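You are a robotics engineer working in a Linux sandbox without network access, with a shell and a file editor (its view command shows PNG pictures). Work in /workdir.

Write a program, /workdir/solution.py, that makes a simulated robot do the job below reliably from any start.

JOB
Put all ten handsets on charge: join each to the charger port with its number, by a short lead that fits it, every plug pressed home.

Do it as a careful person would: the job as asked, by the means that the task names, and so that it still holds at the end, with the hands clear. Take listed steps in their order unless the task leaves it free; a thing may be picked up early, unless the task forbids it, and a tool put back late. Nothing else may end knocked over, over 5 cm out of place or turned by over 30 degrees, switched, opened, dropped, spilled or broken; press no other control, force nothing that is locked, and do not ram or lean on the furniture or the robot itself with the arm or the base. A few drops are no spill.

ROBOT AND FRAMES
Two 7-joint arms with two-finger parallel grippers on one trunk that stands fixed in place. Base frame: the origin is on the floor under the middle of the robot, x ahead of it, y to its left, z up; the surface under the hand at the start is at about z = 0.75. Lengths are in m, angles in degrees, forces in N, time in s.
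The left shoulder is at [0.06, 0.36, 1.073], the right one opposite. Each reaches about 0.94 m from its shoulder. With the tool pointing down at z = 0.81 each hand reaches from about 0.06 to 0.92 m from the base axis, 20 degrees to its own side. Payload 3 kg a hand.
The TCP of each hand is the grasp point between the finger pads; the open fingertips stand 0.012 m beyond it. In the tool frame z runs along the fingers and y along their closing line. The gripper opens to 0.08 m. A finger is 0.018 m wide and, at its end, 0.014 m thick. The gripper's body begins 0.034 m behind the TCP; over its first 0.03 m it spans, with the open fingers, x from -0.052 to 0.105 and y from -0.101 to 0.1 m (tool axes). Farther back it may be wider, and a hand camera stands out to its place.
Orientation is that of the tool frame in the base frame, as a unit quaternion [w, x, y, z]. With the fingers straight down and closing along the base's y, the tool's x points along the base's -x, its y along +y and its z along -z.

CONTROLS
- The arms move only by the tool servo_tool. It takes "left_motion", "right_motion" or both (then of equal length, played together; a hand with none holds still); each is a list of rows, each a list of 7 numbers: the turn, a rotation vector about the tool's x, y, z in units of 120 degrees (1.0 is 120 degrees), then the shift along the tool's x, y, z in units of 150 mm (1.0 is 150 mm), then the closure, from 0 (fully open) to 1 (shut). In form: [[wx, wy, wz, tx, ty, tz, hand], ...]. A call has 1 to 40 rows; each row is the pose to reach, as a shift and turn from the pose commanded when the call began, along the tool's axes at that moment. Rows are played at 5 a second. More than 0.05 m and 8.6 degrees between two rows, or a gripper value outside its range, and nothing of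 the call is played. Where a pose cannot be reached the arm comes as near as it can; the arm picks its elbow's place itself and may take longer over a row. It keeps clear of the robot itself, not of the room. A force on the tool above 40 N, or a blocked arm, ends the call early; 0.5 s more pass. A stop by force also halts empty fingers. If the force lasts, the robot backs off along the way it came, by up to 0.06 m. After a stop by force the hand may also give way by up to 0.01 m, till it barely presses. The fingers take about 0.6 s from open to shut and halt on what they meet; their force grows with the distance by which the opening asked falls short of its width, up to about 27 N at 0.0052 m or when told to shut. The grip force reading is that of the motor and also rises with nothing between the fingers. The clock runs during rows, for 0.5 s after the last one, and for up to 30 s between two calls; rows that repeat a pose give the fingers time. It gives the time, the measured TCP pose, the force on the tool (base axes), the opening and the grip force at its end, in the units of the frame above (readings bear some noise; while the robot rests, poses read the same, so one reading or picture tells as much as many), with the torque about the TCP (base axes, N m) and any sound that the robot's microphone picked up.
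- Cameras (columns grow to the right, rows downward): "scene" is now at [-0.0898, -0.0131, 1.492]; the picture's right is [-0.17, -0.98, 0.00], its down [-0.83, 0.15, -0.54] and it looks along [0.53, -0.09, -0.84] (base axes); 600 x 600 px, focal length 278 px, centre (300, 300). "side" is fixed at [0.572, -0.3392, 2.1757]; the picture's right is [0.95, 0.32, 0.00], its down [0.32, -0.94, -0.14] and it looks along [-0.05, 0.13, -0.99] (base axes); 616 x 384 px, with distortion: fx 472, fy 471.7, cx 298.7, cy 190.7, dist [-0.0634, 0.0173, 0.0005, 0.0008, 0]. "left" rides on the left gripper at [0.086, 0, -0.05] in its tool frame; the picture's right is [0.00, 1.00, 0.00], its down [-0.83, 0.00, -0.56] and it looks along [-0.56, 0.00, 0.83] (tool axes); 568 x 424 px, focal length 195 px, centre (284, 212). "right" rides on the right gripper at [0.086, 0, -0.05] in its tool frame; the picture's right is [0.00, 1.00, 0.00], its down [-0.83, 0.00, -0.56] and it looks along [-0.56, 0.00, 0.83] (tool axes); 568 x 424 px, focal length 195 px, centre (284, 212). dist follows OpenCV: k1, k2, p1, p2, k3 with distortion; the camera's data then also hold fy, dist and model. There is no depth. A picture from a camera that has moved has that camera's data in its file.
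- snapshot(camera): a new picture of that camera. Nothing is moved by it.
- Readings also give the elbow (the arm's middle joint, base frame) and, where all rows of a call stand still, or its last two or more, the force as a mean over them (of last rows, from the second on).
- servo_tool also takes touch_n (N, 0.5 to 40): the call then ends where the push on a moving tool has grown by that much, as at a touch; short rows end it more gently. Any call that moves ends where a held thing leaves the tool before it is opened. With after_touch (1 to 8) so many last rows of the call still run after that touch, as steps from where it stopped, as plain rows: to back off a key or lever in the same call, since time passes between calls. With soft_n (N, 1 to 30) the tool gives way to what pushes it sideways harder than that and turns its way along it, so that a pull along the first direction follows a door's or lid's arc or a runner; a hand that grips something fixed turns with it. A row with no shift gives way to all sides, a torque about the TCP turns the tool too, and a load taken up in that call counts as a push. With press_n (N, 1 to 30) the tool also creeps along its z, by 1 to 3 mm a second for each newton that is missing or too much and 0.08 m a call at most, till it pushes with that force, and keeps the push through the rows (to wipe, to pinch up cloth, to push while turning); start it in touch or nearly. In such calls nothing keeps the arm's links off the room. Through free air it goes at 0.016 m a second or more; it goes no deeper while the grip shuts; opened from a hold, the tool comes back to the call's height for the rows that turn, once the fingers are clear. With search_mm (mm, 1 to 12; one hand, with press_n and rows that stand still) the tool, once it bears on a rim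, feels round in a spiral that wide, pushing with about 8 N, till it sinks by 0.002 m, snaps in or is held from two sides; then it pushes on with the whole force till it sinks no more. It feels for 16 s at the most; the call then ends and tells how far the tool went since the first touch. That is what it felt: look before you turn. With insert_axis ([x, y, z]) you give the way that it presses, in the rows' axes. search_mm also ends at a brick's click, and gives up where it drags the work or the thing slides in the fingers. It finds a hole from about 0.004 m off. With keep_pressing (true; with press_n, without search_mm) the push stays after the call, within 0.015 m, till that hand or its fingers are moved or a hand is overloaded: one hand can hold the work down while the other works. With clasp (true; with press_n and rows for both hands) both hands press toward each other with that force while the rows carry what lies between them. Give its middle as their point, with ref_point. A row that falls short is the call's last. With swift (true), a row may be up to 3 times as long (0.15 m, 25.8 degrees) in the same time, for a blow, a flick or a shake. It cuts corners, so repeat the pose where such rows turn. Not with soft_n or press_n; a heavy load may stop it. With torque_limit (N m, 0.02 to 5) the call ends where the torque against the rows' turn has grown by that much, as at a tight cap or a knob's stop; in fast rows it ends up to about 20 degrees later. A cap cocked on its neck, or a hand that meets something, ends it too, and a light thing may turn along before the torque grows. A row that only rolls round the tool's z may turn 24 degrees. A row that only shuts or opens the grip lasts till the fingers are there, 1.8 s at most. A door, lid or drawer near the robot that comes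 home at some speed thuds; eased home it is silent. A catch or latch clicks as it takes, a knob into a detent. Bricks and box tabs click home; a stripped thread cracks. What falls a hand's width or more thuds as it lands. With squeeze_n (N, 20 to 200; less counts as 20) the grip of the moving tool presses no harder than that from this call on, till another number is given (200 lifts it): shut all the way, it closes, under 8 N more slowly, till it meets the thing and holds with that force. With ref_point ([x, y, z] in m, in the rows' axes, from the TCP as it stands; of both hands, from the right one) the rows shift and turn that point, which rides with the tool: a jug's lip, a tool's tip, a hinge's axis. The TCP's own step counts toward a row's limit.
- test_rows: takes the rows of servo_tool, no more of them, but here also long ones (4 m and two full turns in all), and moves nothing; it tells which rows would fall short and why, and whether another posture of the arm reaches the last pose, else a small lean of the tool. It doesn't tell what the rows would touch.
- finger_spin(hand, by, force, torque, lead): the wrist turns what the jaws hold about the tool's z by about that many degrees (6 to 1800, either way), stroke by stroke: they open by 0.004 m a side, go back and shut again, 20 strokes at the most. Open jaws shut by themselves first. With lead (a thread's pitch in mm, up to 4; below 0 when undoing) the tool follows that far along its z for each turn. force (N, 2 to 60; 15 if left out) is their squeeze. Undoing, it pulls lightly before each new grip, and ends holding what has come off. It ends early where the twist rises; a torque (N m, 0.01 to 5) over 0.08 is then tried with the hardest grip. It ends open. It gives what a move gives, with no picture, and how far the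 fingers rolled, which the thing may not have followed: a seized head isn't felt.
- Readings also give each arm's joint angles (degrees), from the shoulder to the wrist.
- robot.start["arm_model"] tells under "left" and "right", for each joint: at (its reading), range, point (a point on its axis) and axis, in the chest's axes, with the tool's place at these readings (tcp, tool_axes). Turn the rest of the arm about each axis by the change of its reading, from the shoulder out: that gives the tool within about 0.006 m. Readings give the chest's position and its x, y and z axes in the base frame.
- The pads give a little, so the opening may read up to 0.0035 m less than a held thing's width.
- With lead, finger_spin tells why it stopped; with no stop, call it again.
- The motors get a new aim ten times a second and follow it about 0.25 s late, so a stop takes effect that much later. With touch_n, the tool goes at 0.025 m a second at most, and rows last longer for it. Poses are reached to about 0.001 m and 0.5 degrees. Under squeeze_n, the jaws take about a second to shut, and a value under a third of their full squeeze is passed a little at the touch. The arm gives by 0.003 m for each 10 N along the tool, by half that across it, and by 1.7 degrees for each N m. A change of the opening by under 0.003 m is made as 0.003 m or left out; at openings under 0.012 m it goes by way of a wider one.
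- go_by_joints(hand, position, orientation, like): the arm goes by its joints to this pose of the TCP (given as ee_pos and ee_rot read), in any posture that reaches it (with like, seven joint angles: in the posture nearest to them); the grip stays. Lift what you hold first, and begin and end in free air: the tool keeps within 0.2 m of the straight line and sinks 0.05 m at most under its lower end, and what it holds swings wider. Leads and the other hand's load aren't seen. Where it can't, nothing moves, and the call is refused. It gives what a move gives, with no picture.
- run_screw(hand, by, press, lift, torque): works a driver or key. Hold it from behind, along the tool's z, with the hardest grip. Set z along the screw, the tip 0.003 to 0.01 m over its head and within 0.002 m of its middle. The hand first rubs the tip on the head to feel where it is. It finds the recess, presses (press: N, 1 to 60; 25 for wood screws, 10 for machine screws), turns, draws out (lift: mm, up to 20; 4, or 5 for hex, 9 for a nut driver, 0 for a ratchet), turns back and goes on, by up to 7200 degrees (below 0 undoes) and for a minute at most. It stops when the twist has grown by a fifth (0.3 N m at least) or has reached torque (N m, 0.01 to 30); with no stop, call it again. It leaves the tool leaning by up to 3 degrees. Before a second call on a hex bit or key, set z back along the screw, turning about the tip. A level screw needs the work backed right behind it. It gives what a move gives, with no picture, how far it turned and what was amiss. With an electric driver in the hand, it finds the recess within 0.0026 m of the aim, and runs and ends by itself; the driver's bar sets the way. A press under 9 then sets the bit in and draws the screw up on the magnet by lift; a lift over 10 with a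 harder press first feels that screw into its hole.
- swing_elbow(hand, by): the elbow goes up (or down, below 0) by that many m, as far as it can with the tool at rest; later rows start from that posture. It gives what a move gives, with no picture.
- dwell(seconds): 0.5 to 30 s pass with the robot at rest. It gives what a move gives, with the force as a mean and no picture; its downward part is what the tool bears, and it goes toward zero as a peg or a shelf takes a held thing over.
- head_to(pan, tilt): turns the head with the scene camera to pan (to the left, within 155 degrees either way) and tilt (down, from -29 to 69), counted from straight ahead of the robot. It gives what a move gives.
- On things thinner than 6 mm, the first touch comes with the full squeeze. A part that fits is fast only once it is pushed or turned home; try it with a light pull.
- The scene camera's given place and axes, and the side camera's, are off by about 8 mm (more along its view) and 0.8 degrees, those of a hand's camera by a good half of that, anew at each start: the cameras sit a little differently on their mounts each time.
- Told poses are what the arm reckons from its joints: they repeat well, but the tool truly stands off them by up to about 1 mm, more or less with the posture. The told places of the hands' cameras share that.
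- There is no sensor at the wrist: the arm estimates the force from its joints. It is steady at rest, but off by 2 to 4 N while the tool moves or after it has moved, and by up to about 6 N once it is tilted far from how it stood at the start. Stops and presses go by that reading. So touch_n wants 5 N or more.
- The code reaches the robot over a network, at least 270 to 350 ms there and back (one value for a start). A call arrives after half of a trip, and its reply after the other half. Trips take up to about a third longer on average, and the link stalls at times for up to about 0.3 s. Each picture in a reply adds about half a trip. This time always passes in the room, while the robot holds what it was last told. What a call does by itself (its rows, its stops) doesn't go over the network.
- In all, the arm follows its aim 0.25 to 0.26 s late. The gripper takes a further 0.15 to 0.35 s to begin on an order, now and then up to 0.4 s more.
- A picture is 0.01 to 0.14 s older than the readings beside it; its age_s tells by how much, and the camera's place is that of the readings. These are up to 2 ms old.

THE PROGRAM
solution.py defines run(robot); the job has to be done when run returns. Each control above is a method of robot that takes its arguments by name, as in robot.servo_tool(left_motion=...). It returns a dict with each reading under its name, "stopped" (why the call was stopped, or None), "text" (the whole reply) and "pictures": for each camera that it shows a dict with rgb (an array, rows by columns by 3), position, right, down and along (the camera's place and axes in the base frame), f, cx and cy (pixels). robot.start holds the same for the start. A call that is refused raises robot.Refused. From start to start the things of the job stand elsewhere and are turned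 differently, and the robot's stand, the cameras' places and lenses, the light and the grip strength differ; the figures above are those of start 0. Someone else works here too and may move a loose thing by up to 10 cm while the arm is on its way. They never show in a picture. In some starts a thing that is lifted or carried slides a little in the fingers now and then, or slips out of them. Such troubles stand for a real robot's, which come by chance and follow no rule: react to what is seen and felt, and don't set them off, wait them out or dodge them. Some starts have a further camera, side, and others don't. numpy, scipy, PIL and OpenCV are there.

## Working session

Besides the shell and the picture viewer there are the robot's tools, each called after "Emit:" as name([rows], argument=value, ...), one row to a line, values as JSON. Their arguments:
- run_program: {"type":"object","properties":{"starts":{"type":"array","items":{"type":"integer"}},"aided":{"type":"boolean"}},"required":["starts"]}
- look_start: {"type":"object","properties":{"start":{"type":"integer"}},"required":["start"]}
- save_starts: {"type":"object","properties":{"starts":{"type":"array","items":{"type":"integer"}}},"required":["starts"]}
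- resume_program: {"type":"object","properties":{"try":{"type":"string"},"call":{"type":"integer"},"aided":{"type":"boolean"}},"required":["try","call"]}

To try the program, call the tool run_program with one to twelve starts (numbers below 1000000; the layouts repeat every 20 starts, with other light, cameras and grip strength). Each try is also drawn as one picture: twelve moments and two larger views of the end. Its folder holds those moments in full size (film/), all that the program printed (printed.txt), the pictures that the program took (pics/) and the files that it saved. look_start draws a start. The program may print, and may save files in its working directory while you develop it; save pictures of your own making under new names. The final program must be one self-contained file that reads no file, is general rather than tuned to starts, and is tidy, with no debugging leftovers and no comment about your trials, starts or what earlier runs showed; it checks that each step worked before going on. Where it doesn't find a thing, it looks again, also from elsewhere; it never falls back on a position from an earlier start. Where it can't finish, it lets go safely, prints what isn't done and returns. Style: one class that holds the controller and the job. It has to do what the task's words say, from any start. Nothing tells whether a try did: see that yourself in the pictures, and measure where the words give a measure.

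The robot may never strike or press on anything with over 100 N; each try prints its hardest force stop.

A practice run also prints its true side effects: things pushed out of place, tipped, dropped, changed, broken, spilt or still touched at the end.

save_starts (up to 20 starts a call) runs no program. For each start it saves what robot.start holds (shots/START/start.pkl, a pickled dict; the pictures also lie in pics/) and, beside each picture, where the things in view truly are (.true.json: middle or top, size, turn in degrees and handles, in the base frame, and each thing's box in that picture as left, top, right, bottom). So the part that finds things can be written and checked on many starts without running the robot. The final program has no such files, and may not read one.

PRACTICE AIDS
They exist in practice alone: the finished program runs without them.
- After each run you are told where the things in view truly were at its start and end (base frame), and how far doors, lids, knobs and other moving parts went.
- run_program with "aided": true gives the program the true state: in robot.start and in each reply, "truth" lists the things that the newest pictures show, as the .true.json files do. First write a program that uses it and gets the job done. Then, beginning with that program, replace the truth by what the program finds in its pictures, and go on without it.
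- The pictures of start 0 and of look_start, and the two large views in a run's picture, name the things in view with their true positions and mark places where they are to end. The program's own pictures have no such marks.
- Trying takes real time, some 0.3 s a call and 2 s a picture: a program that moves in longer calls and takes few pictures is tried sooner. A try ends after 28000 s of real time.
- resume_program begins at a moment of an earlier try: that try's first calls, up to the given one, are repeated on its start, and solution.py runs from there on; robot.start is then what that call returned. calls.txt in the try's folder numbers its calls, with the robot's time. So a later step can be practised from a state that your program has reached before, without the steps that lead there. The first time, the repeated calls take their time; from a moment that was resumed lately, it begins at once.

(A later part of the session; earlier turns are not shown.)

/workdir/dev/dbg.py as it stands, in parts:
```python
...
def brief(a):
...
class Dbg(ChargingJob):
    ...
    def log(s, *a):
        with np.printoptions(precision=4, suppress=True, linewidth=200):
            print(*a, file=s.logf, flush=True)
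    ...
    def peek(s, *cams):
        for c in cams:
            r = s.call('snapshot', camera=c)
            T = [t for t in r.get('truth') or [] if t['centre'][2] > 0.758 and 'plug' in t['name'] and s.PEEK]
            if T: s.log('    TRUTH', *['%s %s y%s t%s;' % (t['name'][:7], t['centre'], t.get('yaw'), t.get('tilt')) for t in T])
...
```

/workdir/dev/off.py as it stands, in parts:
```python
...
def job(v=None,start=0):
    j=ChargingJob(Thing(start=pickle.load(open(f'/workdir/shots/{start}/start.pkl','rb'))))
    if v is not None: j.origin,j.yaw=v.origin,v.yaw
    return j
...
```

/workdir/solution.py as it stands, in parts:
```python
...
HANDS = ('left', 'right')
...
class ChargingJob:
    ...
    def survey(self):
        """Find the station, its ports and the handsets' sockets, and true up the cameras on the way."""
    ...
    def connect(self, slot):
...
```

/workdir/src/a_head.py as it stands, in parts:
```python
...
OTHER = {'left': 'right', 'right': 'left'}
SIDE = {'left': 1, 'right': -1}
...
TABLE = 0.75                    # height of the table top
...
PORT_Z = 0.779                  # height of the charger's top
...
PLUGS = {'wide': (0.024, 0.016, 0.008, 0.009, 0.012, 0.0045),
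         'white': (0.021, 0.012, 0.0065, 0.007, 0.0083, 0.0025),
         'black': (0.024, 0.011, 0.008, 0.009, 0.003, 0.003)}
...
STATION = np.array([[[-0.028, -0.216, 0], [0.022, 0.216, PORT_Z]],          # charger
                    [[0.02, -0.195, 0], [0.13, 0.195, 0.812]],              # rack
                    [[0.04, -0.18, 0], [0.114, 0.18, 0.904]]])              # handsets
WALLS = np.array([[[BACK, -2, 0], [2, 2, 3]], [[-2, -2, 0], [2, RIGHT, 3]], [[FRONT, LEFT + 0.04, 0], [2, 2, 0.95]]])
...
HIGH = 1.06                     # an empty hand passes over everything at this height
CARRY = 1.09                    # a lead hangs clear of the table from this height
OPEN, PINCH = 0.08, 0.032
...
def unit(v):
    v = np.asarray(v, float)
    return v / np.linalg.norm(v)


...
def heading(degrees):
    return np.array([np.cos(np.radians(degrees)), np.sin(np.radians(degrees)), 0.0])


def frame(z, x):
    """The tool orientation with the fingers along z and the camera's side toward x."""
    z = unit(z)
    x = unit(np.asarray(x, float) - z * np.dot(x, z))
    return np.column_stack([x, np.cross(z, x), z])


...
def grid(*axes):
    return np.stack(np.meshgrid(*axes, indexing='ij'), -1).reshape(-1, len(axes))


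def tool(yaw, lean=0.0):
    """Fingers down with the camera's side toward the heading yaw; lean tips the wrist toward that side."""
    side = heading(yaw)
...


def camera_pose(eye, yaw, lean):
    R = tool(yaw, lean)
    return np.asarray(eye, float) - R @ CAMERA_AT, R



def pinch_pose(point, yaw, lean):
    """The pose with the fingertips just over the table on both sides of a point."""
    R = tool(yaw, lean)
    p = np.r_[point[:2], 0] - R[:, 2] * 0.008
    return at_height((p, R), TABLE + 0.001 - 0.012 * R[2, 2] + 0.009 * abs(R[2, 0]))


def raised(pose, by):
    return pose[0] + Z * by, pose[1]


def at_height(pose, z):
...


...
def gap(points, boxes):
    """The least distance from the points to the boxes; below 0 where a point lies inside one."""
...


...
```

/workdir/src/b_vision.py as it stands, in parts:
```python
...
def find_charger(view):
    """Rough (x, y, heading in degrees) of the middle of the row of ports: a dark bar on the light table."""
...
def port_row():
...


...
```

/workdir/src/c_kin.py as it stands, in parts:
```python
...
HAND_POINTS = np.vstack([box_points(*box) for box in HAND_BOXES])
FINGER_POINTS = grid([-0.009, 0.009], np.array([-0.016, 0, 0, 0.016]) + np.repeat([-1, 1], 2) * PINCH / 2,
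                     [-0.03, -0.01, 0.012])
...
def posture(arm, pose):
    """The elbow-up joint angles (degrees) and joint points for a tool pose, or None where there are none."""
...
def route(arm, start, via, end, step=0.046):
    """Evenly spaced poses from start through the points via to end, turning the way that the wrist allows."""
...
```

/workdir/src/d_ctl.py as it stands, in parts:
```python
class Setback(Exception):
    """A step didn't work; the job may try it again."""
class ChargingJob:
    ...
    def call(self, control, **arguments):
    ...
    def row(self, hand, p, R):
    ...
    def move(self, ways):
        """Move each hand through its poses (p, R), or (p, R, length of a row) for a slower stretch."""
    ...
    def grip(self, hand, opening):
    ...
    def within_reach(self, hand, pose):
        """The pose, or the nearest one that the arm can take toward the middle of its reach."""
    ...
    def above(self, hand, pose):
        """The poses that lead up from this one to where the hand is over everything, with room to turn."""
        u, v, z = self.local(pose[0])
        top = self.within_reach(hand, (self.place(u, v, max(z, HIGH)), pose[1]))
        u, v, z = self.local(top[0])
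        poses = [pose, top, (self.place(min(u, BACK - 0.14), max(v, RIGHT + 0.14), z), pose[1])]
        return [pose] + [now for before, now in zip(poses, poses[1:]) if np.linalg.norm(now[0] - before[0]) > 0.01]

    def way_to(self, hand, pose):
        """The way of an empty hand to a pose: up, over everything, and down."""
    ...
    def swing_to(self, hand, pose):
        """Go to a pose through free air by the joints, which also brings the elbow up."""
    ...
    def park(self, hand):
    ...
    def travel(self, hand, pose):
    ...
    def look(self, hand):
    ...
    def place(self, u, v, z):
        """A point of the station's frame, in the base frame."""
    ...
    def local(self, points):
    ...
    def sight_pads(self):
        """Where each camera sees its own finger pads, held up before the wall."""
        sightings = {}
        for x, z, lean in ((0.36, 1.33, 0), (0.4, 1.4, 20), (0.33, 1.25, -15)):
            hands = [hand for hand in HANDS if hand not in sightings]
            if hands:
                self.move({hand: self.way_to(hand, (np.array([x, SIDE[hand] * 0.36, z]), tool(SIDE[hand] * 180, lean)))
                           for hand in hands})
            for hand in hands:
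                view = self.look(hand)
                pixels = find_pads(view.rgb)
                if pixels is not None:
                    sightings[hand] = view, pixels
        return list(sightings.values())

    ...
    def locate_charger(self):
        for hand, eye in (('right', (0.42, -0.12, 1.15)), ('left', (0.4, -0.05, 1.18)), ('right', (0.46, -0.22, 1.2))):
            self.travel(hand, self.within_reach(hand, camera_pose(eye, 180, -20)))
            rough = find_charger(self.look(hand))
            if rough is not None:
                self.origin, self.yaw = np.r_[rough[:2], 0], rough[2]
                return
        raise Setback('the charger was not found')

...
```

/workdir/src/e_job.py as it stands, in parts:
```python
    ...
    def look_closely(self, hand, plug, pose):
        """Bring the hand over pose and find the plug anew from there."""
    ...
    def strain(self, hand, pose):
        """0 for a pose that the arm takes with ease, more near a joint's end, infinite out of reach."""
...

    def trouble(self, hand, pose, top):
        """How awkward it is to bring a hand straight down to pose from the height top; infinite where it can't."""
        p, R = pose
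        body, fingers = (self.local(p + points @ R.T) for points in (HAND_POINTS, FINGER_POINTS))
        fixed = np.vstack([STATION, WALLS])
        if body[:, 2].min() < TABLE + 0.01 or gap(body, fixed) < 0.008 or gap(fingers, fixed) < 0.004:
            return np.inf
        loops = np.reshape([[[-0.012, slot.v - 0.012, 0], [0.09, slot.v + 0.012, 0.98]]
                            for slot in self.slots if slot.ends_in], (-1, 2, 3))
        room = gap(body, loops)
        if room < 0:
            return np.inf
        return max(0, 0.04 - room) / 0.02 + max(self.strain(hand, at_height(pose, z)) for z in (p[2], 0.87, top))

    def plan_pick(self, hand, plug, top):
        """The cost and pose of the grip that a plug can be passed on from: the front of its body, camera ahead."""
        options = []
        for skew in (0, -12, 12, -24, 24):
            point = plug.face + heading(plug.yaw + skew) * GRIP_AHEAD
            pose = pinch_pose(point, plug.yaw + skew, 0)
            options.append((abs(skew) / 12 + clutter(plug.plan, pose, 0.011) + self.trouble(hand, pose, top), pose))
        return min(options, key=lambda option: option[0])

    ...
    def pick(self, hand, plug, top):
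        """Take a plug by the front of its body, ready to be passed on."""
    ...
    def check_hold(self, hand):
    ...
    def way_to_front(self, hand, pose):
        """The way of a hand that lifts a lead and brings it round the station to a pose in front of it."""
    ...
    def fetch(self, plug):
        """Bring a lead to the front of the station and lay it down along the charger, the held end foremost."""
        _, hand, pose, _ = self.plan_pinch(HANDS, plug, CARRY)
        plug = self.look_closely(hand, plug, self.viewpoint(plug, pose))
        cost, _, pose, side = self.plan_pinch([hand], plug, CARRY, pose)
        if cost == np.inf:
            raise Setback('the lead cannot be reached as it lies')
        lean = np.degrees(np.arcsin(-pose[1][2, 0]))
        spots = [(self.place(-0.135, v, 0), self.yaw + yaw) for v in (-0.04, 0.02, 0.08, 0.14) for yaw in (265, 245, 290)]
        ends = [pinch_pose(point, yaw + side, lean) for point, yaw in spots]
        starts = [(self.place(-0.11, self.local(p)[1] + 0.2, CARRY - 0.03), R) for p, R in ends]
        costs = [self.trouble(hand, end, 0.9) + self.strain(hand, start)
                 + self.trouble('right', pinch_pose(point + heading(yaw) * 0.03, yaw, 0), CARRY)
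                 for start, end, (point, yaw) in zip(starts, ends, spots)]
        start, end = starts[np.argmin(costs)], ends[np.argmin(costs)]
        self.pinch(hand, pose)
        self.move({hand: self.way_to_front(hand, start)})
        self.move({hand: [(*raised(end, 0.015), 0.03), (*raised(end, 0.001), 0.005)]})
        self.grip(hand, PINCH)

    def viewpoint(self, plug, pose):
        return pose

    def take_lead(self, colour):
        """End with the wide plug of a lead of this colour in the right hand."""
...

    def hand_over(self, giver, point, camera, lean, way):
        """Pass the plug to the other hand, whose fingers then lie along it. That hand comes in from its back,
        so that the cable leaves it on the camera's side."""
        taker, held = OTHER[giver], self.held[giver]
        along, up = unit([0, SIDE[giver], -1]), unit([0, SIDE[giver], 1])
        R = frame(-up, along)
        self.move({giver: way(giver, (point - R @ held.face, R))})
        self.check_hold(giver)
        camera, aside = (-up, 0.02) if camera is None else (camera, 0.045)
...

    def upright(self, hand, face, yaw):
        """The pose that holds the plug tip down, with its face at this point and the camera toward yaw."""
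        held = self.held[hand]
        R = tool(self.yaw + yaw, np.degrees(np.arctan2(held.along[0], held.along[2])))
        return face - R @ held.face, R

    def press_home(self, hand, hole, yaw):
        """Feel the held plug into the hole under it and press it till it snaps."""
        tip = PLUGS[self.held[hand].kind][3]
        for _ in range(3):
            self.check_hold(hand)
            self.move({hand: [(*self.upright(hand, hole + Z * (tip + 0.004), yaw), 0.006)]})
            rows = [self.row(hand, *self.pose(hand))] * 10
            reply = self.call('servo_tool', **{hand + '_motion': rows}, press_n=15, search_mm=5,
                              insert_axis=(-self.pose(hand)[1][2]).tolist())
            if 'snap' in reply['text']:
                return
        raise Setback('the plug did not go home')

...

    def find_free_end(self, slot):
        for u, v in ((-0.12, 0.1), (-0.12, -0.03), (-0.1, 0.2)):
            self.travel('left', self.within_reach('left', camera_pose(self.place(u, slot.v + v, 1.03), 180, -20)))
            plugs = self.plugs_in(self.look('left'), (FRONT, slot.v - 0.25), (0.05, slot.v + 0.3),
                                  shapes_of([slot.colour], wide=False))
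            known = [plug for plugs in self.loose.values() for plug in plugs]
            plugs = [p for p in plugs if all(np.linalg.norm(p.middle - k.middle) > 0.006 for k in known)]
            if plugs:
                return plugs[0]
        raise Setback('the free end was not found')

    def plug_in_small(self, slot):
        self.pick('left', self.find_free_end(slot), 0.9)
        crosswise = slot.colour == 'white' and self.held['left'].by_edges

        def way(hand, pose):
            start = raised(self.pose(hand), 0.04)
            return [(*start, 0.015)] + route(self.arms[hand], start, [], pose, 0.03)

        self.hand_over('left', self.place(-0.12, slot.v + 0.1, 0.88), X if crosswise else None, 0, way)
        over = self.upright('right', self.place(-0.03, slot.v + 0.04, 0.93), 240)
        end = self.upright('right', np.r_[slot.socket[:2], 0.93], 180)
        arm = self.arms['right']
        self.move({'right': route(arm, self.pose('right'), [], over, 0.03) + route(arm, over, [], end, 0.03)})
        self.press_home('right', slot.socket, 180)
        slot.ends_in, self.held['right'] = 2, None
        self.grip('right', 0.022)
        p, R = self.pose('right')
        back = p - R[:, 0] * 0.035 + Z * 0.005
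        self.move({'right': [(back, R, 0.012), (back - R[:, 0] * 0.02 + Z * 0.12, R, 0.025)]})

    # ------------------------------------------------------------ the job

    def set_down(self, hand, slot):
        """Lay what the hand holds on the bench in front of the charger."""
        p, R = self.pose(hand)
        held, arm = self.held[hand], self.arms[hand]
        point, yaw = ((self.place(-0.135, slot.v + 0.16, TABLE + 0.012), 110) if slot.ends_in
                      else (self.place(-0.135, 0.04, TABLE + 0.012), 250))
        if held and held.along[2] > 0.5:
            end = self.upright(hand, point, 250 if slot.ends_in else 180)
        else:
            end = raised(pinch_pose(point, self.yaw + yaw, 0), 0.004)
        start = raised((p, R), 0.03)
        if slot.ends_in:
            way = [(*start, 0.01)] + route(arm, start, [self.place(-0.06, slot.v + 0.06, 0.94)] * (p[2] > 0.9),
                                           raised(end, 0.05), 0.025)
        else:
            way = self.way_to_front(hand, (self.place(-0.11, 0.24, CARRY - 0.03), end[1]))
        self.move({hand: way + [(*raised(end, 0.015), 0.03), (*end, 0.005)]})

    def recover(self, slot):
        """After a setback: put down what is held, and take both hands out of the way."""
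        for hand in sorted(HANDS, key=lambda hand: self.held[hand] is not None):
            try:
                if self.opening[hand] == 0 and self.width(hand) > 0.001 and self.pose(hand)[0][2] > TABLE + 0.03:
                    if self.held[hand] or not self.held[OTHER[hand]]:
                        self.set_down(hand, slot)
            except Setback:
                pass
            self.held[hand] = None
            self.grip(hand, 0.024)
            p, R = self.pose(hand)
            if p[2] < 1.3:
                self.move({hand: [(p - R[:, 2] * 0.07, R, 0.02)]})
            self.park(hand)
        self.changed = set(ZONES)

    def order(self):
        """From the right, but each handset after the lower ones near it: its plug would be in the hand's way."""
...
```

View /workdir/tmp/m.png

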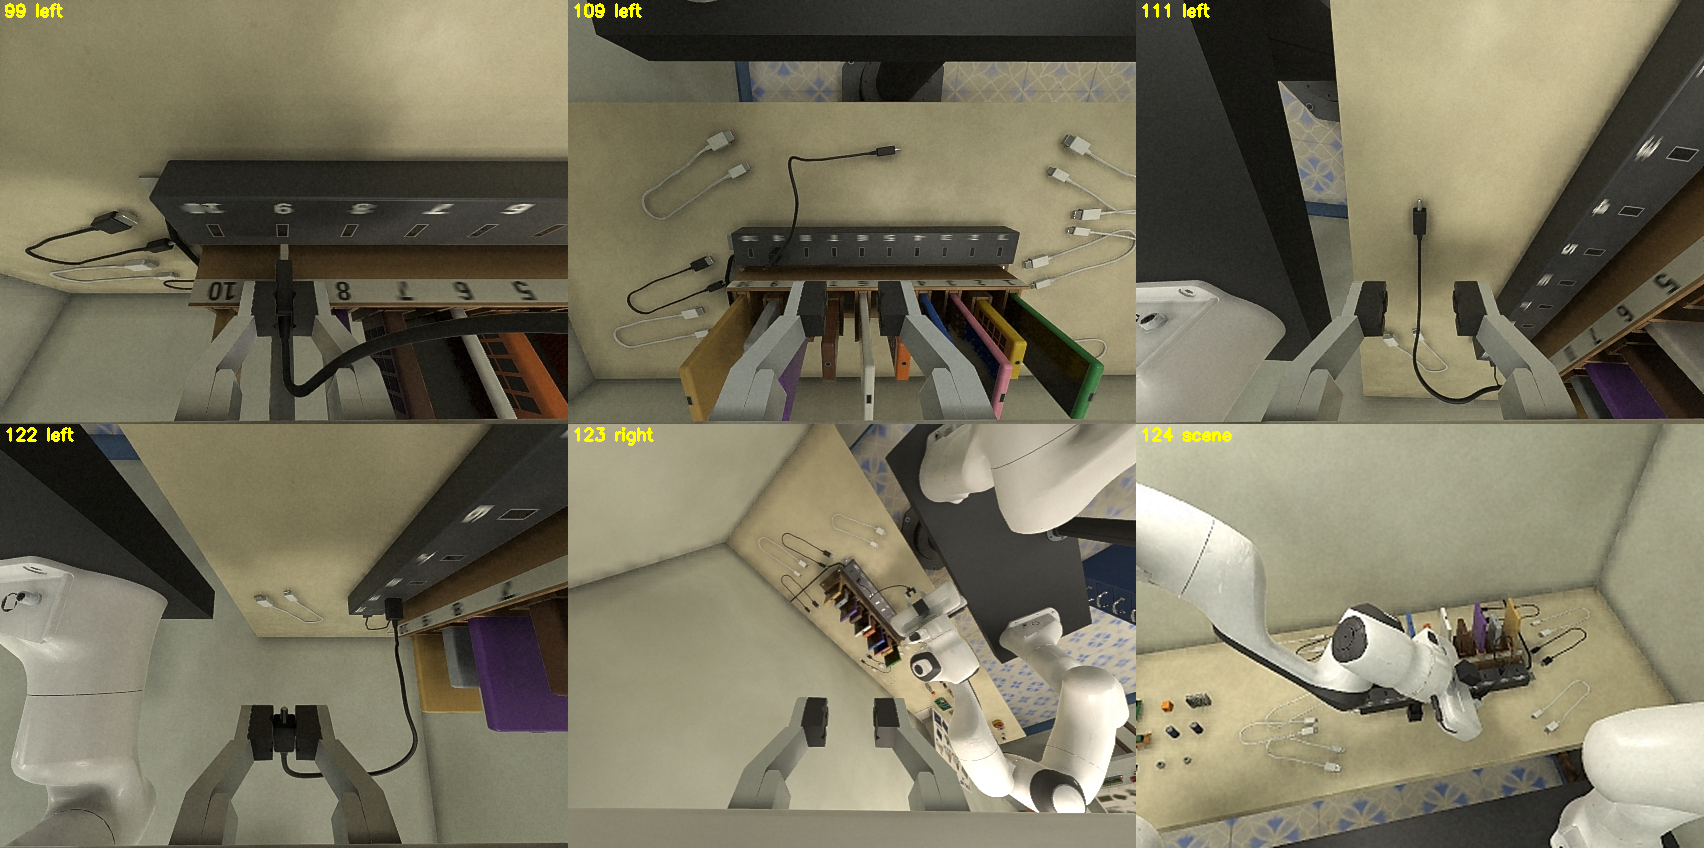

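View /workdir/runs/014_start5/film.png

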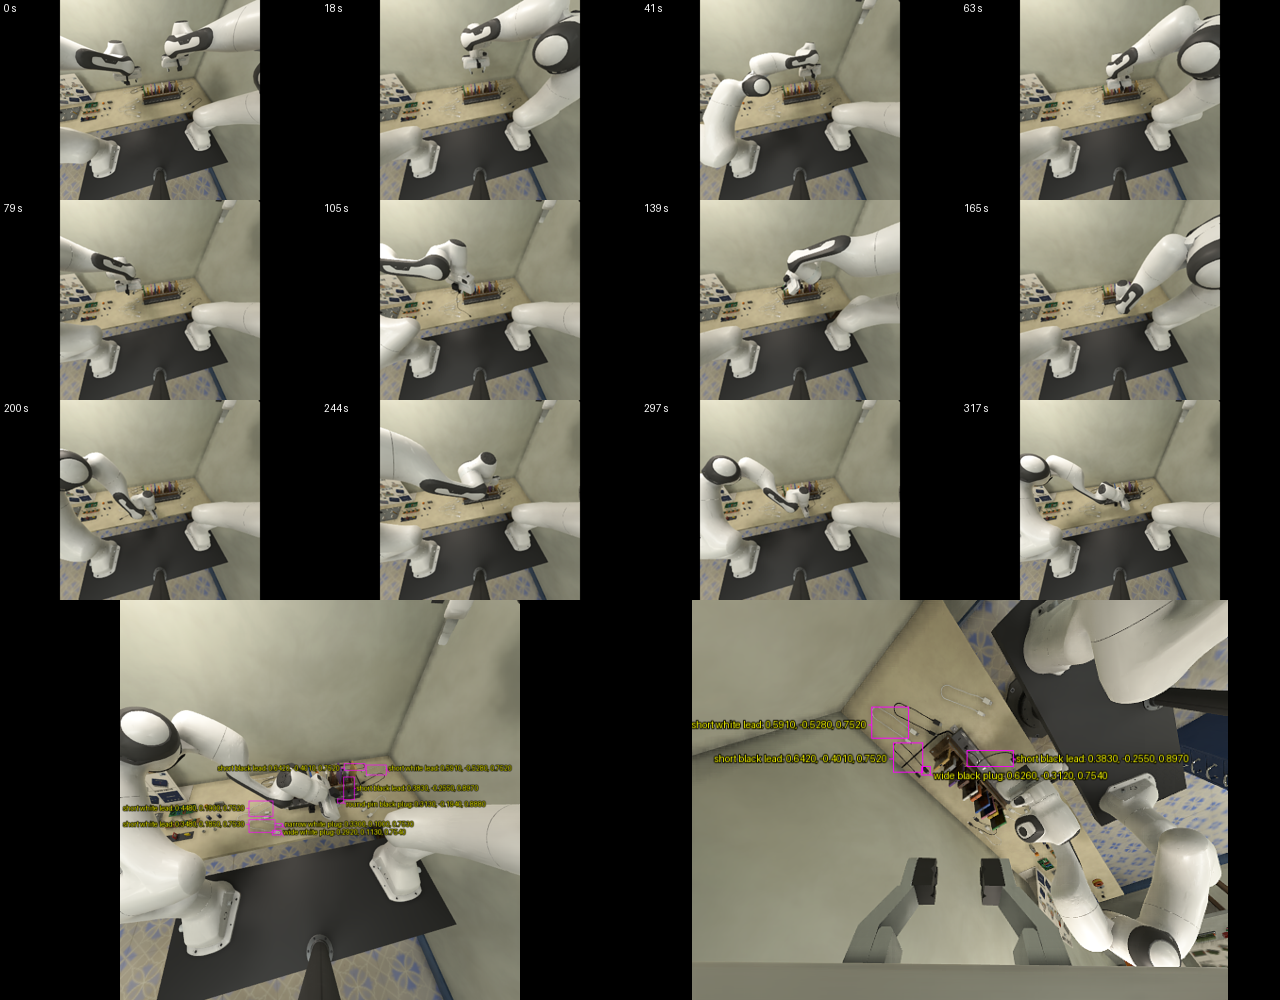

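```bash
cd /workdir && cat > tmp/h1.py <<'E'
exec(open('/workdir/dev/off.py').read())
j=job()
def V(point,yaw,pitch,cross,lean=0):
    s,c=np.sin(np.radians(pitch)),np.cos(np.radians(pitch))
    along=heading(yaw)*s-Z*c; up=heading(yaw)*c+Z*s
    R=frame(-up,along); cam,aside=(heading(yaw-90),0.045) if cross else (-up,0.02)
    S=frame(along*np.cos(np.radians(lean))-cam*np.sin(np.radians(lean)),cam)
    take=point-along*0.012-S[:,2]*0.012
    return (point-R@[-0.002,0,0.009],R),(take,S),(take-along*0.07-cam*aside,S),along
def room(pose):
    p,R=pose; b=j.local(p+HAND_POINTS@R.T)
    return min(b[:,2].min()-TABLE,gap(b,np.vstack([STATION,WALLS])))
for ox,oy in ((0.432,-0.203),(0.432,-0.103),(0.481,-0.203),(0.53,-0.203)):
  j.origin=np.array([ox,oy,0])
  for v in (-0.171,0.0,0.171):
   for cross in (0,1):
    res=[]
    for u,dv,z,yaw,pitch in grid([-0.12,-0.09,-0.06,-0.03],[0.07,0.11,0.15],[0.88,0.91,0.94],[90,115,140,165],[45,30,15]):
        pt=j.place(u,v+dv,z); G,T,W,along=V(pt,yaw,pitch,cross)
        chord=np.linalg.norm(pt-along*0.032-j.place(0,v,0.811))
        if chord>0.19: continue
        r=min(room(G),room(T),room(W))
        if r<0.015: continue
        base=abs(yaw-90)/40+abs(pitch-45)/25+max(0,0.05-r)/0.02
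        res.append((base,u,dv,z,yaw,pitch,r,chord,G,T,W))
    res.sort(key=lambda r:r[0]); best=(np.inf,)
    for r in res:
        if r[0]>=best[0]: break
        c=r[0]+3*j.strain('right',r[9])
        if c>=best[0]: continue
        c+=3*j.strain('right',r[10])+3*j.strain('left',r[8])
        if c<best[0]: best=(c,*r[1:8],posture(j.arms['right'],r[9])[0].round(),posture(j.arms['left'],r[8])[0].round())
    print(ox,oy,v,cross,np.round(best[:8],3),*best[8:])
E
time python3 tmp/h1.py
```

```text
0.432 -0.203 -0.171 0 [  0.921  -0.09    0.07    0.94  115.     45.      0.057   0.179] [  -1.  -18.  -12.  158.   33.   72. -146.] [ 73.  30. -11. 117. -21. -12.  24.]
0.432 -0.203 -0.171 1 [  3.458  -0.12    0.07    0.91  140.     45.      0.028   0.169] [  1. -10.  -7. 155.  23.  76. 110.] [ 82.  31. -16. 108. -79.  14. 105.]
0.432 -0.203 0.0 0 [ 0.844 -0.03   0.11   0.94  90.    45.     0.044  0.178] [  40.  -13.  -13.  157.   74.   38. -125.] [  41.    8.   11.  135.   90.   25. -120.]
0.432 -0.203 0.0 1 [ 3.752 -0.03   0.11   0.94  90.    30.     0.03   0.185] [  38.  -14.   -5.  156.   51.   31. -190.] [  42.    8.    5.  137.  110.   39. -142.]
0.432 -0.203 0.171 0 [ 0.    -0.06   0.07   0.94  90.    45.     0.056  0.17 ] [  52.   -4.   -4.  147.   90.   28. -122.] [  51.   -9.  -11.  155.   87.   31. -127.]
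0.432 -0.203 0.171 1 [ 0.6   -0.06   0.07   0.94  90.    30.     0.078  0.176] [  48.   -4.    3.  147.   56.   22. -178.] [  49.   -7.  -16.  156.  101.   46. -145.]
0.432 -0.103 -0.171 0 [  1.199  -0.06    0.07    0.94  115.     45.      0.039   0.167] [  15.  -14.  -10.  155.   45.   65. -139.] [ 46.  21.  15. 134.   2. -19.  -9.]
0.432 -0.103 -0.171 1 [ 6.313 -0.03   0.07   0.94  90.    15.     0.016  0.174] [  21.  -23.   -1.  161.   23.   38. -177.] [  36.   22.   16.  123.  126.   46. -155.]
0.432 -0.103 0.0 0 [ 0.311 -0.06   0.11   0.94  90.    45.     0.044  0.185] [  53.   -7.   -8.  151.   87.   29. -123.] [  52.   -6.   -7.  151.   90.   30. -126.]
0.432 -0.103 0.0 1 [ 1.611 -0.03   0.11   0.94  90.    30.     0.03   0.185] [  43.   -4.    2.  146.   55.   26. -183.] [  43.   -1.   -9.  149.  102.   47. -143.]
0.432 -0.103 0.171 0 [ 0.559 -0.03   0.07   0.94  90.    45.     0.05   0.162] [  39.   10.   16.  130.   86.   22. -114.] [  36.  -14.  -14.  159.   72.   40. -128.]
0.432 -0.103 0.171 1 [ 1.027 -0.03   0.07   0.94  90.    30.     0.053  0.168] [  40.   10.   15.  130.   45.   20. -165.] [  33.   -9.  -20.  158.   83.   55. -144.]
0.481 -0.203 -0.171 0 [ 0.311 -0.06   0.07   0.94  90.    45.     0.044  0.17 ] [   3.  -14.  -14.  156.   49.   60. -135.] [ 32.  38.  35. 104.  39.   7. -74.]
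0.481 -0.203 -0.171 1 [  2.955  -0.12    0.07    0.88  140.     45.      0.023   0.148] [  1.   2.  -6. 147.  25.  73. 108.] [ 88.  40. -29. 103. -74.   4. 104.]
0.481 -0.203 0.0 0 [ 0.311 -0.06   0.07   0.94  90.    45.     0.044  0.17 ] [  32.  -13.  -12.  156.   69.   43. -126.] [  34.   14.   20.  127.   84.   22. -115.]
0.481 -0.203 0.0 1 [ 1.611 -0.03   0.11   0.94  90.    30.     0.03   0.185] [  31.   -7.   -2.  148.   51.   34. -193.] [  33.   13.    9.  130.  104.   40. -139.]
0.481 -0.203 0.171 0 [ 0.    -0.12   0.07   0.88  90.    45.     0.058  0.158] [  47.    5.    2.  146.  104.   28. -137.] [  47.    0.   -6.  153.  101.   33. -142.]
0.481 -0.203 0.171 1 [ 0.6   -0.09   0.07   0.91  90.    30.     0.053  0.165] [  43.    2.    7.  144.   62.   21. -186.] [  42.    1.  -11.  152.  103.   50. -150.]
0.53 -0.203 -0.171 0 [ 0.    -0.09   0.07   0.94  90.    45.     0.052  0.183] [   2.  -11.  -13.  153.   50.   60. -135.] [ 32.  39.  33. 101.  39.   9. -74.]
0.53 -0.203 -0.171 1 [ 2.889 -0.06   0.07   0.94  90.    15.     0.016  0.182] [   5.  -13.   -2.  152.   21.   43. -193.] [  18.   49.   45.   93.  108.   23. -153.]
0.53 -0.203 0.0 0 [ 0.    -0.09   0.07   0.94  90.    45.     0.052  0.183] [  29.  -10.  -10.  153.   68.   44. -127.] [  31.   16.   21.  125.   81.   22. -114.]
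0.53 -0.203 0.0 1 [ 1.611 -0.06   0.07   0.94  90.    30.     0.03   0.176] [  25.   -7.   -3.  147.   49.   38. -197.] [  28.   19.   17.  122.  101.   35. -136.]
0.53 -0.203 0.171 0 [ 0.    -0.12   0.07   0.88  90.    45.     0.058  0.158] [  36.    9.    8.  140.   96.   30. -134.] [  36.    5.    0.  147.   94.   35. -139.]
0.53 -0.203 0.171 1 [ 0.6   -0.12   0.07   0.91  90.    30.     0.053  0.183] [  39.    4.    9.  141.   60.   22. -186.] [  38.    3.   -8.  150.  101.   51. -148.]
real	0m21.169s
user	0m20.846s
sys	0m0.249s
```

```bash
cd /workdir && python3 - <<'E'
import re
def sub(f,a,b,n=1):
    s=open(f).read(); assert s.count(a)>=1,(f,a); open(f,'w').write(s.replace(a,b) if n==0 else s.replace(a,b,n))
D='src/d_ctl.py'; J='src/e_job.py'
sub('src/a_head.py',"R\n\n\n\ndef pinch_pose","R\n\n\ndef pinch_pose")
sub(D,'''        top = self.within_reach(hand, (self.place(u, v, max(z, HIGH)), pose[1]))
''','''        top = pose if z > HIGH - 0.01 else self.within_reach(hand, at_height(pose, HIGH))
''')
sub(D,'''        u, v, z = self.local(pose[0])
        top = pose if z > HIGH''','''        top = pose if pose[0][2] > HIGH''')
sub(D,'''                self.move({hand: self.way_to(hand, (np.array([x, SIDE[hand] * 0.36, z]), tool(SIDE[hand] * 180, lean)))
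                           for hand in hands})
''','''                poses = {hand: (np.array([x, SIDE[hand] * 0.36, z]), tool(180, lean)) for hand in hands}
                self.move({hand: route(self.arms[hand], self.pose(hand), [], poses[hand]) for hand in hands})
''')
sub(D,'''        for hand, eye in (('right', (0.42, -0.12, 1.15)), ('left', (0.4, -0.05, 1.18)), ('right', (0.46, -0.22, 1.2))):
            self.travel(hand, self.within_reach(hand, camera_pose(eye, 180, -20)))
            rough = find_charger(self.look(hand))
''','''        for eye in ((0.42, -0.12, 1.15), (0.4, -0.03, 1.18), (0.44, -0.22, 1.2)):
            self.move({'right': route(self.arms['right'], self.pose('right'), [], camera_pose(eye, 180, -20))})
            rough = find_charger(self.look('right'))
''')
s=open(J).read()
a=s.index("    def hand_over(self"); b=s.index("    def upright(self")
s=s[:a]+'''    def plan_meeting(self, giver, options):
        """The giver's pose for the cheapest of the options (cost, point, heading and slope of the plug)."""
        held, taker, best = self.held[giver], OTHER[giver], (np.inf, None)
        for cost, point, yaw, slope in sorted(options, key=lambda option: option[0]):
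            if cost >= best[0]:
                break
            R = tool(yaw, 90 - slope) @ np.eye(3)
            pose = point - R @ held.face, R
            approach = taking_way(pose, held)
            for hand, near in ((taker, approach[-1][:2]), (taker, approach[0]), (giver, pose)):
                cost += self.crowding(near) + 3 * self.strain(hand, near) if cost < best[0] else 0
            best = min(best, (cost, pose), key=lambda option: option[0])
        if best[1] is None:
            raise Setback('the hands have no room to meet')
        return best[1]

    def hand_over(self, giver):
        """Pass the plug to the other hand, whose fingers then lie along it."""
        taker, held = OTHER[giver], self.held[giver]
        self.check_hold(giver)
        waiting, *approach, last = taking_way(self.pose(giver), held)
        self.opening[taker] = PINCH
        self.swing_to(taker, self.within_reach(taker, at_height(waiting, max(waiting[0][2], HIGH))))
        self.move({taker: [waiting, *approach]})
        self.move({taker: [last]})
        self.check_hold(giver)
        width = self.grip(taker, 0)
        _, edges, flats, *_ = PLUGS[held.kind]
        by_edges = held.by_edges and held.kind != 'wide'
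        if abs(width + 0.0006 - (edges if by_edges else flats)) > 0.0012:
            raise Setback('the plug was not taken over')
        (p, R), (q, S) = self.pose(giver), self.pose(taker)
        self.held[taker] = Thing(kind=held.kind, face=S.T @ (p + R @ held.face - q) * [1, 0, 1],
                                 along=unit(S.T @ R[:, 0] * [1, 0, 1]), width=width, by_edges=by_edges)
        self.held[giver] = None
        self.grip(giver, PINCH)
        self.move({giver: [(p + R @ [0.015, 0, -0.01], R, 0.015)] + self.above(giver, (p + R @ [0.03, 0, -0.12], R))})
        self.check_hold(taker)
        self.park(giver)

'''+s[b:]
s=s.replace("R = tool(yaw, 90 - slope) @ np.eye(3)","R = tool(yaw, slope)")
s=s.replace('"""The giver\'s pose for the cheapest of the options (cost, point, heading and slope of the plug)."""','"""The giver\'s pose for the cheapest of the options (cost, place, heading and downward slope of its plug)."""')
a=s.index("    def trouble(self"); b=s.index("    def plan_pick(self")
s=s[:a]+'''    def crowding(self, pose):
        """0 where a hand has room, more near the station or a finished lead, infinite where it would strike."""
        p, R = pose
        body, fingers = (self.local(p + points @ R.T) for points in (HAND_POINTS, FINGER_POINTS))
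        fixed = np.vstack([STATION, WALLS])
        room = gap(body, fixed)
        if body[:, 2].min() < TABLE + 0.01 or room < 0.008 or gap(fingers, fixed) < 0.004:
            return np.inf
        done = [slot for slot in self.slots if slot.ends_in]
        plugs = [[[-0.01, slot.v - 0.006, 0], [0.01, slot.v + 0.006, 0.82]] for slot in done]
        plugs += [[[0.068, slot.v - 0.006, 0], [0.086, slot.v + 0.006, slot.socket[2] + 0.035]] for slot in done]
        loops = [[[-0.012, slot.v - 0.03, 0], [0.09, slot.v + 0.03, 0.98]] for slot in done if slot.ends_in == 2]
        if gap(body, np.reshape(plugs, (-1, 2, 3))) < 0.003:
            return np.inf
        return max(0, 0.025 - room) / 0.02 + max(0, 0.025 - gap(body, np.reshape(loops, (-1, 2, 3)))) / 0.02

    def trouble(self, hand, pose, top):
        """How awkward it is to bring a hand straight down to pose from the height top; infinite where it can't."""
        cost = self.crowding(pose)
        return cost + (cost < np.inf and max(self.strain(hand, at_height(pose, z)) for z in (pose[0][2], 0.87, top)))

'''+s[b:]
a=s.index("    def press_home(self"); b=s.index("    def find_free_end(self")
s=s[:a]+'''    def press(self, hand, **how):
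        """Press the held plug straight down; whether it snapped home."""
        reply = self.call('servo_tool', **{hand + '_motion': [self.row(hand, *self.pose(hand))] * 10},
                          insert_axis=(-self.pose(hand)[1][2]).tolist(), **how)
        return 'snap' in reply['text']

    def press_home(self, hand, hole, yaw):
        """Feel the held plug into the hole under it and press it till it snaps."""
        tip = PLUGS[self.held[hand].kind][3]
        seated = self.upright(hand, hole, yaw)
        for _ in range(3):
            self.check_hold(hand)
            self.move({hand: [(*raised(seated, tip + 0.004), 0.006)]})
            if self.press(hand, press_n=16, search_mm=5):
                return
            if self.pose(hand)[0][2] < seated[0][2] + tip - 0.003 and self.press(hand, press_n=24, soft_n=5):
                return
        raise Setback('the plug did not go home')

    def plug_in_wide(self, slot):
        self.take_lead(slot.colour)
        if not self.held['right'].by_edges:
            raise Setback('the wide plug was caught on its edge')
        options = [(abs(u + 0.09) / 0.03 + abs(y) / 0.05, self.place(u, 0, CARRY - 0.03) * [1, 0, 1] + Y * y, 270, 45)
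                   for u, y in grid([-0.12, -0.09, -0.075], [-0.06, -0.03, 0, 0.03])]
        self.move({'right': self.way_to_front('right', self.plan_meeting('right', options))})
        self.hand_over('right')
        start = self.upright('left', self.place(-0.09, slot.v + 0.16, 1.02), 180)
        self.move({'left': route(self.arms['left'], self.pose('left'), [], start, 0.03)})
        self.move({'left': [(*self.upright('left', self.place(-0.04, slot.v + 0.01, 0.82), 180), 0.025),
                            (*self.upright('left', slot.port + Z * 0.02, 180), 0.015)]})
        self.press_home('left', slot.port, 180)
        slot.ends_in, self.held['left'] = 1, None
        self.grip('left', 0.024)
        p, R = self.pose('left')
        self.move({'left': [(p - R[:, 2] * 0.04, R, 0.015), (p - R[:, 2] * 0.2, R, 0.03)]})

'''+s[b:]
a=s.index("    def plug_in_small(self"); b=s.index("    # ------------------------------------------------------------ the job")
s=s[:a]+'''    def meetings_near(self, slot):
        """Where a lead that is held by its port may change hands, with slack and its cable in line."""
        options = []
        for u, v, z, yaw, slope in grid([-0.12, -0.09, -0.06], [0.07, 0.1], [0.88, 0.91, 0.94], [90, 105, 120, 135], [45, 60]):
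            span = np.linalg.norm([u, v, z - PORT_Z - 0.032] - tool(yaw, slope)[:, 0] * 0.032)
            askew = abs(np.degrees(np.arctan2(v, u)) - yaw)
            if span < 0.185:
                options.append((span / 0.03 + askew / 40 + slope / 30, self.place(u, slot.v + v, z), self.yaw + yaw, slope))
        return options

    def plug_in_small(self, slot):
        self.pick('left', self.find_free_end(slot), 0.9)
        start = raised(self.pose('left'), 0.04)
        meeting = self.plan_meeting('left', self.meetings_near(slot))
        self.move({'left': [(*start, 0.015)] + route(self.arms['left'], start, [], meeting, 0.03)})
        self.hand_over('left')
        yaw = 270 if slot.colour == 'white' and self.held['right'].by_edges else 180
        over = self.upright('right', self.place(-0.02, slot.v + 0.04, 0.93), max(yaw, 240))
        end = self.upright('right', np.r_[slot.socket[:2], 0.925], yaw)
        arm = self.arms['right']
        self.move({'right': route(arm, self.pose('right'), [], over, 0.03) + route(arm, over, [], end, 0.03)})
        self.press_home('right', slot.socket, yaw)
        slot.ends_in, self.held['right'] = 2, None
        self.grip('right', 0.024)
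        p, R = self.pose('right')
        back = p - R[:, 0] * (0.035 if yaw == 180 else 0.024) + Z * 0.005
        self.move({'right': [(back, R, 0.012), (back - R[:, 0] * 0.02 + Z * 0.12, R, 0.025)]})

'''+s[b:]
s=s.replace('''self.look_closely(hand, plug, self.viewpoint(plug, pose))''','''self.look_closely(hand, plug, pose)''').replace('''    def viewpoint(self, plug, pose):
        return pose

''','')
s=s.replace('''            way = [(*start, 0.01)] + route(arm, start, [self.place(-0.06, slot.v + 0.06, 0.94)] * (p[2] > 0.9),
                                           raised(end, 0.05), 0.025)
''','''            via = [self.place(-0.06, slot.v + 0.06, 0.95)] if self.local(p)[0] > -0.03 else []
            way = [(*start, 0.01)] + route(arm, start, via, raised(end, 0.05), 0.025)
''')
s=s.replace("self.move({hand: [(p - R[:, 2] * 0.07, R, 0.02)]})","self.move({hand: [(p - R[:, 2] * 0.09, R, 0.02)]})")
open(J,'w').write(s)
sub('src/a_head.py','''def raised(pose, by):''','''def taking_way(pose, held):
    """The way of the hand that takes a plug over from one at this pose. It comes in with its camera's side
    foremost, so that the cable leaves it on that side. A wide plug is taken by its flats."""
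    p, R = pose
    along = R[:, 0]
    camera, aside, lean = (R[:, 1], 0.045, np.radians(20)) if held.kind == 'wide' else (R[:, 2], 0.02, 0)
    S = frame(along * np.cos(lean) - camera * np.sin(lean), camera)
    take = p + R @ held.face - along * PLUGS[held.kind][0] / 2 - S[:, 2] * 0.012
    return [(take - along * 0.09 - camera * aside, S), (take - along * 0.012 - camera * aside, S, 0.025),
            (take - along * 0.012, S, 0.012), (take, S, 0.005)]


def raised(pose, by):''')
E
cat > tmp/h2.py <<'E'
exec(open('/workdir/dev/off.py').read())
print(tool(270,45))
j=job(); print(j.arms['right'].limits.T)
for ox,oy in ((0.432,-0.203),(0.432,-0.103),(0.481,-0.153),(0.53,-0.203),(0.53,-0.103)):
  j.origin=np.array([ox,oy,0])
  j.slots=[Thing(number=i+1,v=v,socket=j.place(0.077,v,0.874 if i+1 in (2,5,7,9) else 0.902),ends_in=0) for i,(_,v) in enumerate(port_row())]
  j.held['right']=Thing(kind='wide',face=np.array([-0.002,0,0.009]))
  options = [(abs(u + 0.09) / 0.03 + abs(y) / 0.05, j.place(u, 0, CARRY - 0.03) * [1, 0, 1] + Y * y, 270, 45)
                   for u, y in grid([-0.12, -0.09, -0.075], [-0.06, -0.03, 0, 0.03])]
  m=j.plan_meeting('right',options); W=taking_way(m,j.held['right']); print(ox,oy,'wide',m[0],posture(j.arms['right'],m)[0].round(),posture(j.arms['left'],W[0])[0].round(),posture(j.arms['left'],W[-1][:2])[0].round())
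  j.held['left']=Thing(kind='white',face=np.array([-0.002,0,0.009]))
  for s in j.order():
    s.ends_in=1; t=time.time()
    m=j.plan_meeting('left',j.meetings_near(s)); W=taking_way(m,j.held['left']); s.ends_in=2
    if s.number in (10,9,6,4,1): print('  ',s.number,(j.local(m[0])-[0,s.v,0]).round(2),brief(m[1]),'%.1f %.1f %.1fs'%(j.crowding(W[0]),j.crowding(m),time.time()-t),posture(j.arms['left'],m)[0].round(),posture(j.arms['right'],W[0])[0].round()[[3,6]])
E
python3 tmp/h2.py
```

```text
[[-0.     -1.      0.    ]
 [-0.7071  0.      0.7071]
 [-0.7071 -0.     -0.7071]]
[[-164.  -99. -164.    6. -164.  -33. -209.]
 [ 164.   99.  164.  174.  164.  179.  119.]]
0.432 -0.203 wide [ 0.357  -0.0378  1.0649] [ 52. -28. -10. 157.  58.  32. -94.] [ 53. -35.  -8. 157.  41.  14.  16.] [ 81. -25. -22. 161.  38.  -7.  25.]
   9 [-0.06  0.08  0.91] R(yaw 119 z [ 0.35 -0.61 -0.71]) 0.6 0.0 0.2s [ 78.  32. -19. 121. -20. -18.  27.] [ 144. -145.]
   10 [-0.06  0.08  0.91] R(yaw 119 z [ 0.35 -0.61 -0.71]) 0.6 0.0 0.4s [ 78.  36. -19. 112. -26. -14.  35.] [ 142. -148.]
   6 [-0.06  0.11  0.94] R(yaw 105 z [ 0.18 -0.68 -0.71]) 1.0 0.0 1.1s [  42.   10.   20.  130.  117.    8. -129.] [ 155. -120.]
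   4 [-0.06  0.11  0.91] R(yaw 105 z [ 0.22 -0.84 -0.5 ]) 0.4 0.0 1.4s [  57.    4.   -9.  147.  138.   36. -157.] [ 152. -100.]
   1 [-0.06  0.11  0.91] R(yaw 90 z [-0.   -0.71 -0.71]) 0.0 0.0 1.3s [  48.   -7.  -12.  157.   90.   34. -135.] [ 150. -110.]
0.432 -0.103 wide [ 0.357  -0.0378  1.0649] [ 52. -28. -10. 157.  58.  32. -94.] [ 53. -35.  -8. 157.  41.  14.  16.] [ 81. -25. -22. 161.  38.  -7.  25.]
   9 [-0.06  0.11  0.91] R(yaw 105 z [ 0.18 -0.68 -0.71]) 0.8 0.2 0.4s [  33.   18.   29.  125.  130.    5. -146.] [ 156. -126.]
   10 [-0.06  0.08  0.94] R(yaw 119 z [ 0.35 -0.61 -0.71]) 0.0 0.0 0.5s [ 69.  21. -10. 134.  -7. -19.   9.] [ 145. -137.]
   6 [-0.06  0.08  0.94] R(yaw 105 z [ 0.22 -0.84 -0.5 ]) 0.0 0.0 1.2s [  63.    0.  -13.  146.  136.   32. -153.] [150. -97.]
   4 [-0.06  0.11  0.94] R(yaw 90 z [-0.   -0.71 -0.71]) 0.0 0.7 1.6s [  51.  -11.  -13.  156.   85.   32. -127.] [ 152. -102.]
   1 [-0.06  0.08  0.88] R(yaw 90 z [-0.   -0.87 -0.5 ]) 0.2 0.0 2.2s [  35.   -1.  -20.  161.   93.   57. -157.] [137. -74.]
0.481 -0.153 wide [ 0.391  -0.0078  1.0649] [ 49. -19.  -7. 148.  62.  34. -97.] [ 48. -33. -10. 155.  46.  19.   6.] [ 79. -27. -26. 158.  50.  -3.   8.]
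   9 [-0.06  0.08  0.91] R(yaw 105 z [ 0.18 -0.68 -0.71]) 0.0 0.2 0.2s [ 16.  37.  48. 123.  31. -15. -61.] [ 147. -133.]
   10 [-0.06  0.08  0.91] R(yaw 119 z [ 0.35 -0.61 -0.71]) 0.6 0.0 0.4s [ 61.  32.  -4. 119. -11. -16.  11.] [ 136. -143.]
   6 [-0.06  0.08  0.94] R(yaw 105 z [ 0.22 -0.84 -0.5 ]) 0.0 0.0 1.1s [  43.   10.    6.  133.  132.   29. -150.] [ 146. -105.]
   4 [-0.12  0.08  0.88] R(yaw 105 z [ 0.22 -0.84 -0.5 ]) 0.2 0.2 1.3s [  57.    6.  -10.  150.  140.   41. -162.] [ 153. -102.]
   1 [-0.09  0.11  0.88] R(yaw 90 z [-0.   -0.87 -0.5 ]) 0.2 0.5 1.2s [  33.    2.  -16.  157.   95.   57. -156.] [138. -78.]
0.53 -0.203 wide [ 0.44   -0.0078  1.0649] [  41.  -12.   -4.  141.   62.   39. -100.] [ 44. -25. -11. 147.  53.  22.  -2.] [ 74. -19. -25. 149.  69.   4. -12.]
   9 [-0.13  0.08  0.88] R(yaw 135 z [ 0.5  -0.5  -0.71]) 1.7 0.0 0.1s [ 95.  45. -44. 111. -47. -15.  77.] [ 131. -153.]
   10 [-0.06  0.08  0.91] R(yaw 119 z [ 0.35 -0.61 -0.71]) 0.6 0.0 0.5s [ 55.  41.   2. 102. -12.  -8.   8.] [ 124. -146.]
   6 [-0.06  0.08  0.94] R(yaw 105 z [ 0.22 -0.84 -0.5 ]) 0.0 0.0 1.3s [  25.   22.   26.  119.  127.   21. -150.] [ 139. -111.]
   4 [-0.12  0.08  0.88] R(yaw 105 z [ 0.22 -0.84 -0.5 ]) 0.2 0.2 1.4s [  40.   15.    7.  137.  138.   36. -160.] [ 149. -109.]
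   1 [-0.12  0.11  0.91] R(yaw 105 z [ 0.18 -0.68 -0.71]) 0.0 0.0 1.1s [  50.   -4.  -12.  153.  106.   26. -136.] [ 138. -116.]
0.53 -0.103 wide [ 0.44   -0.0078  1.0649] [  41.  -12.   -4.  141.   62.   39. -100.] [ 44. -25. -11. 147.  53.  22.  -2.] [ 74. -19. -25. 149.  69.   4. -12.]
   9 [-0.06  0.08  0.91] R(yaw 105 z [ 0.18 -0.68 -0.71]) 0.0 0.2 0.2s [  3.  40.  58. 121.  56. -12. -93.] [ 139. -130.]
   10 [-0.06  0.08  0.91] R(yaw 119 z [ 0.35 -0.61 -0.71]) 0.6 0.0 0.5s [ 39.  32.  16. 122.   2. -17. -13.] [ 128. -139.]
   6 [-0.12  0.08  0.88] R(yaw 90 z [-0.   -0.87 -0.5 ]) 0.1 0.0 1.2s [  34.   14.    6.  139.  112.   44. -152.] [153. -94.]
   4 [-0.12  0.08  0.88] R(yaw 105 z [ 0.22 -0.84 -0.5 ]) 0.2 0.2 1.3s [  44.    7.   -8.  150.  127.   44. -158.] [ 141. -101.]
   1 [-0.09  0.11  0.88] R(yaw 90 z [-0.   -0.87 -0.5 ]) 0.2 0.5 1.2s [  19.    7.  -12.  150.   85.   61. -154.] [125. -72.]
```

```bash
cd /workdir && cat > dev/j3.py <<'E'

STATE = None
def run(robot):
    j = Dbg(robot)
    try:
        if STATE:
            import base64, zlib
            vars(j).update(pickle.loads(zlib.decompress(base64.b64decode(STATE))))
            j.loose = {z: P for z, P in j.loose.items()}
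        else:
            j.survey()
            j.log(j.origin, j.yaw, j.mount, [(s.colour, j.local(s.socket)) for s in j.slots])
        for slot in j.order():
            if slot.ends_in == 2: continue
            j.connect(slot)
            j.peek('right', 'scene')
            if slot.ends_in < 2: break
        for hand in HANDS: j.park(hand)
        print([s.ends_in for s in j.slots], round(j.state['t']))
    except Exception:
        traceback.print_exc(limit=-2)
        j.peek('left', 'right', 'scene')
E
cat > dev/mk.sh <<'E'
#!/bin/bash
# usage: dev/mk.sh dev/experiment.py [runs/X/sNNNN.pkl]  -> solution.py
cd /workdir; cat src/[a-y]_*.py dev/dbg.py $1 > solution.py
if [ -n "$2" ]; then python3 - "$2" <<'P'
import sys,base64,zlib
s=open('solution.py').read()
open('solution.py','w').write(s.replace('STATE = None','STATE = %r'%base64.b64encode(zlib.compress(open(sys.argv[1],'rb').read())).decode()))
P
fi
python3 -m py_compile solution.py
E
dev/mk.sh dev/j3.py
```

```text
(no output)
```

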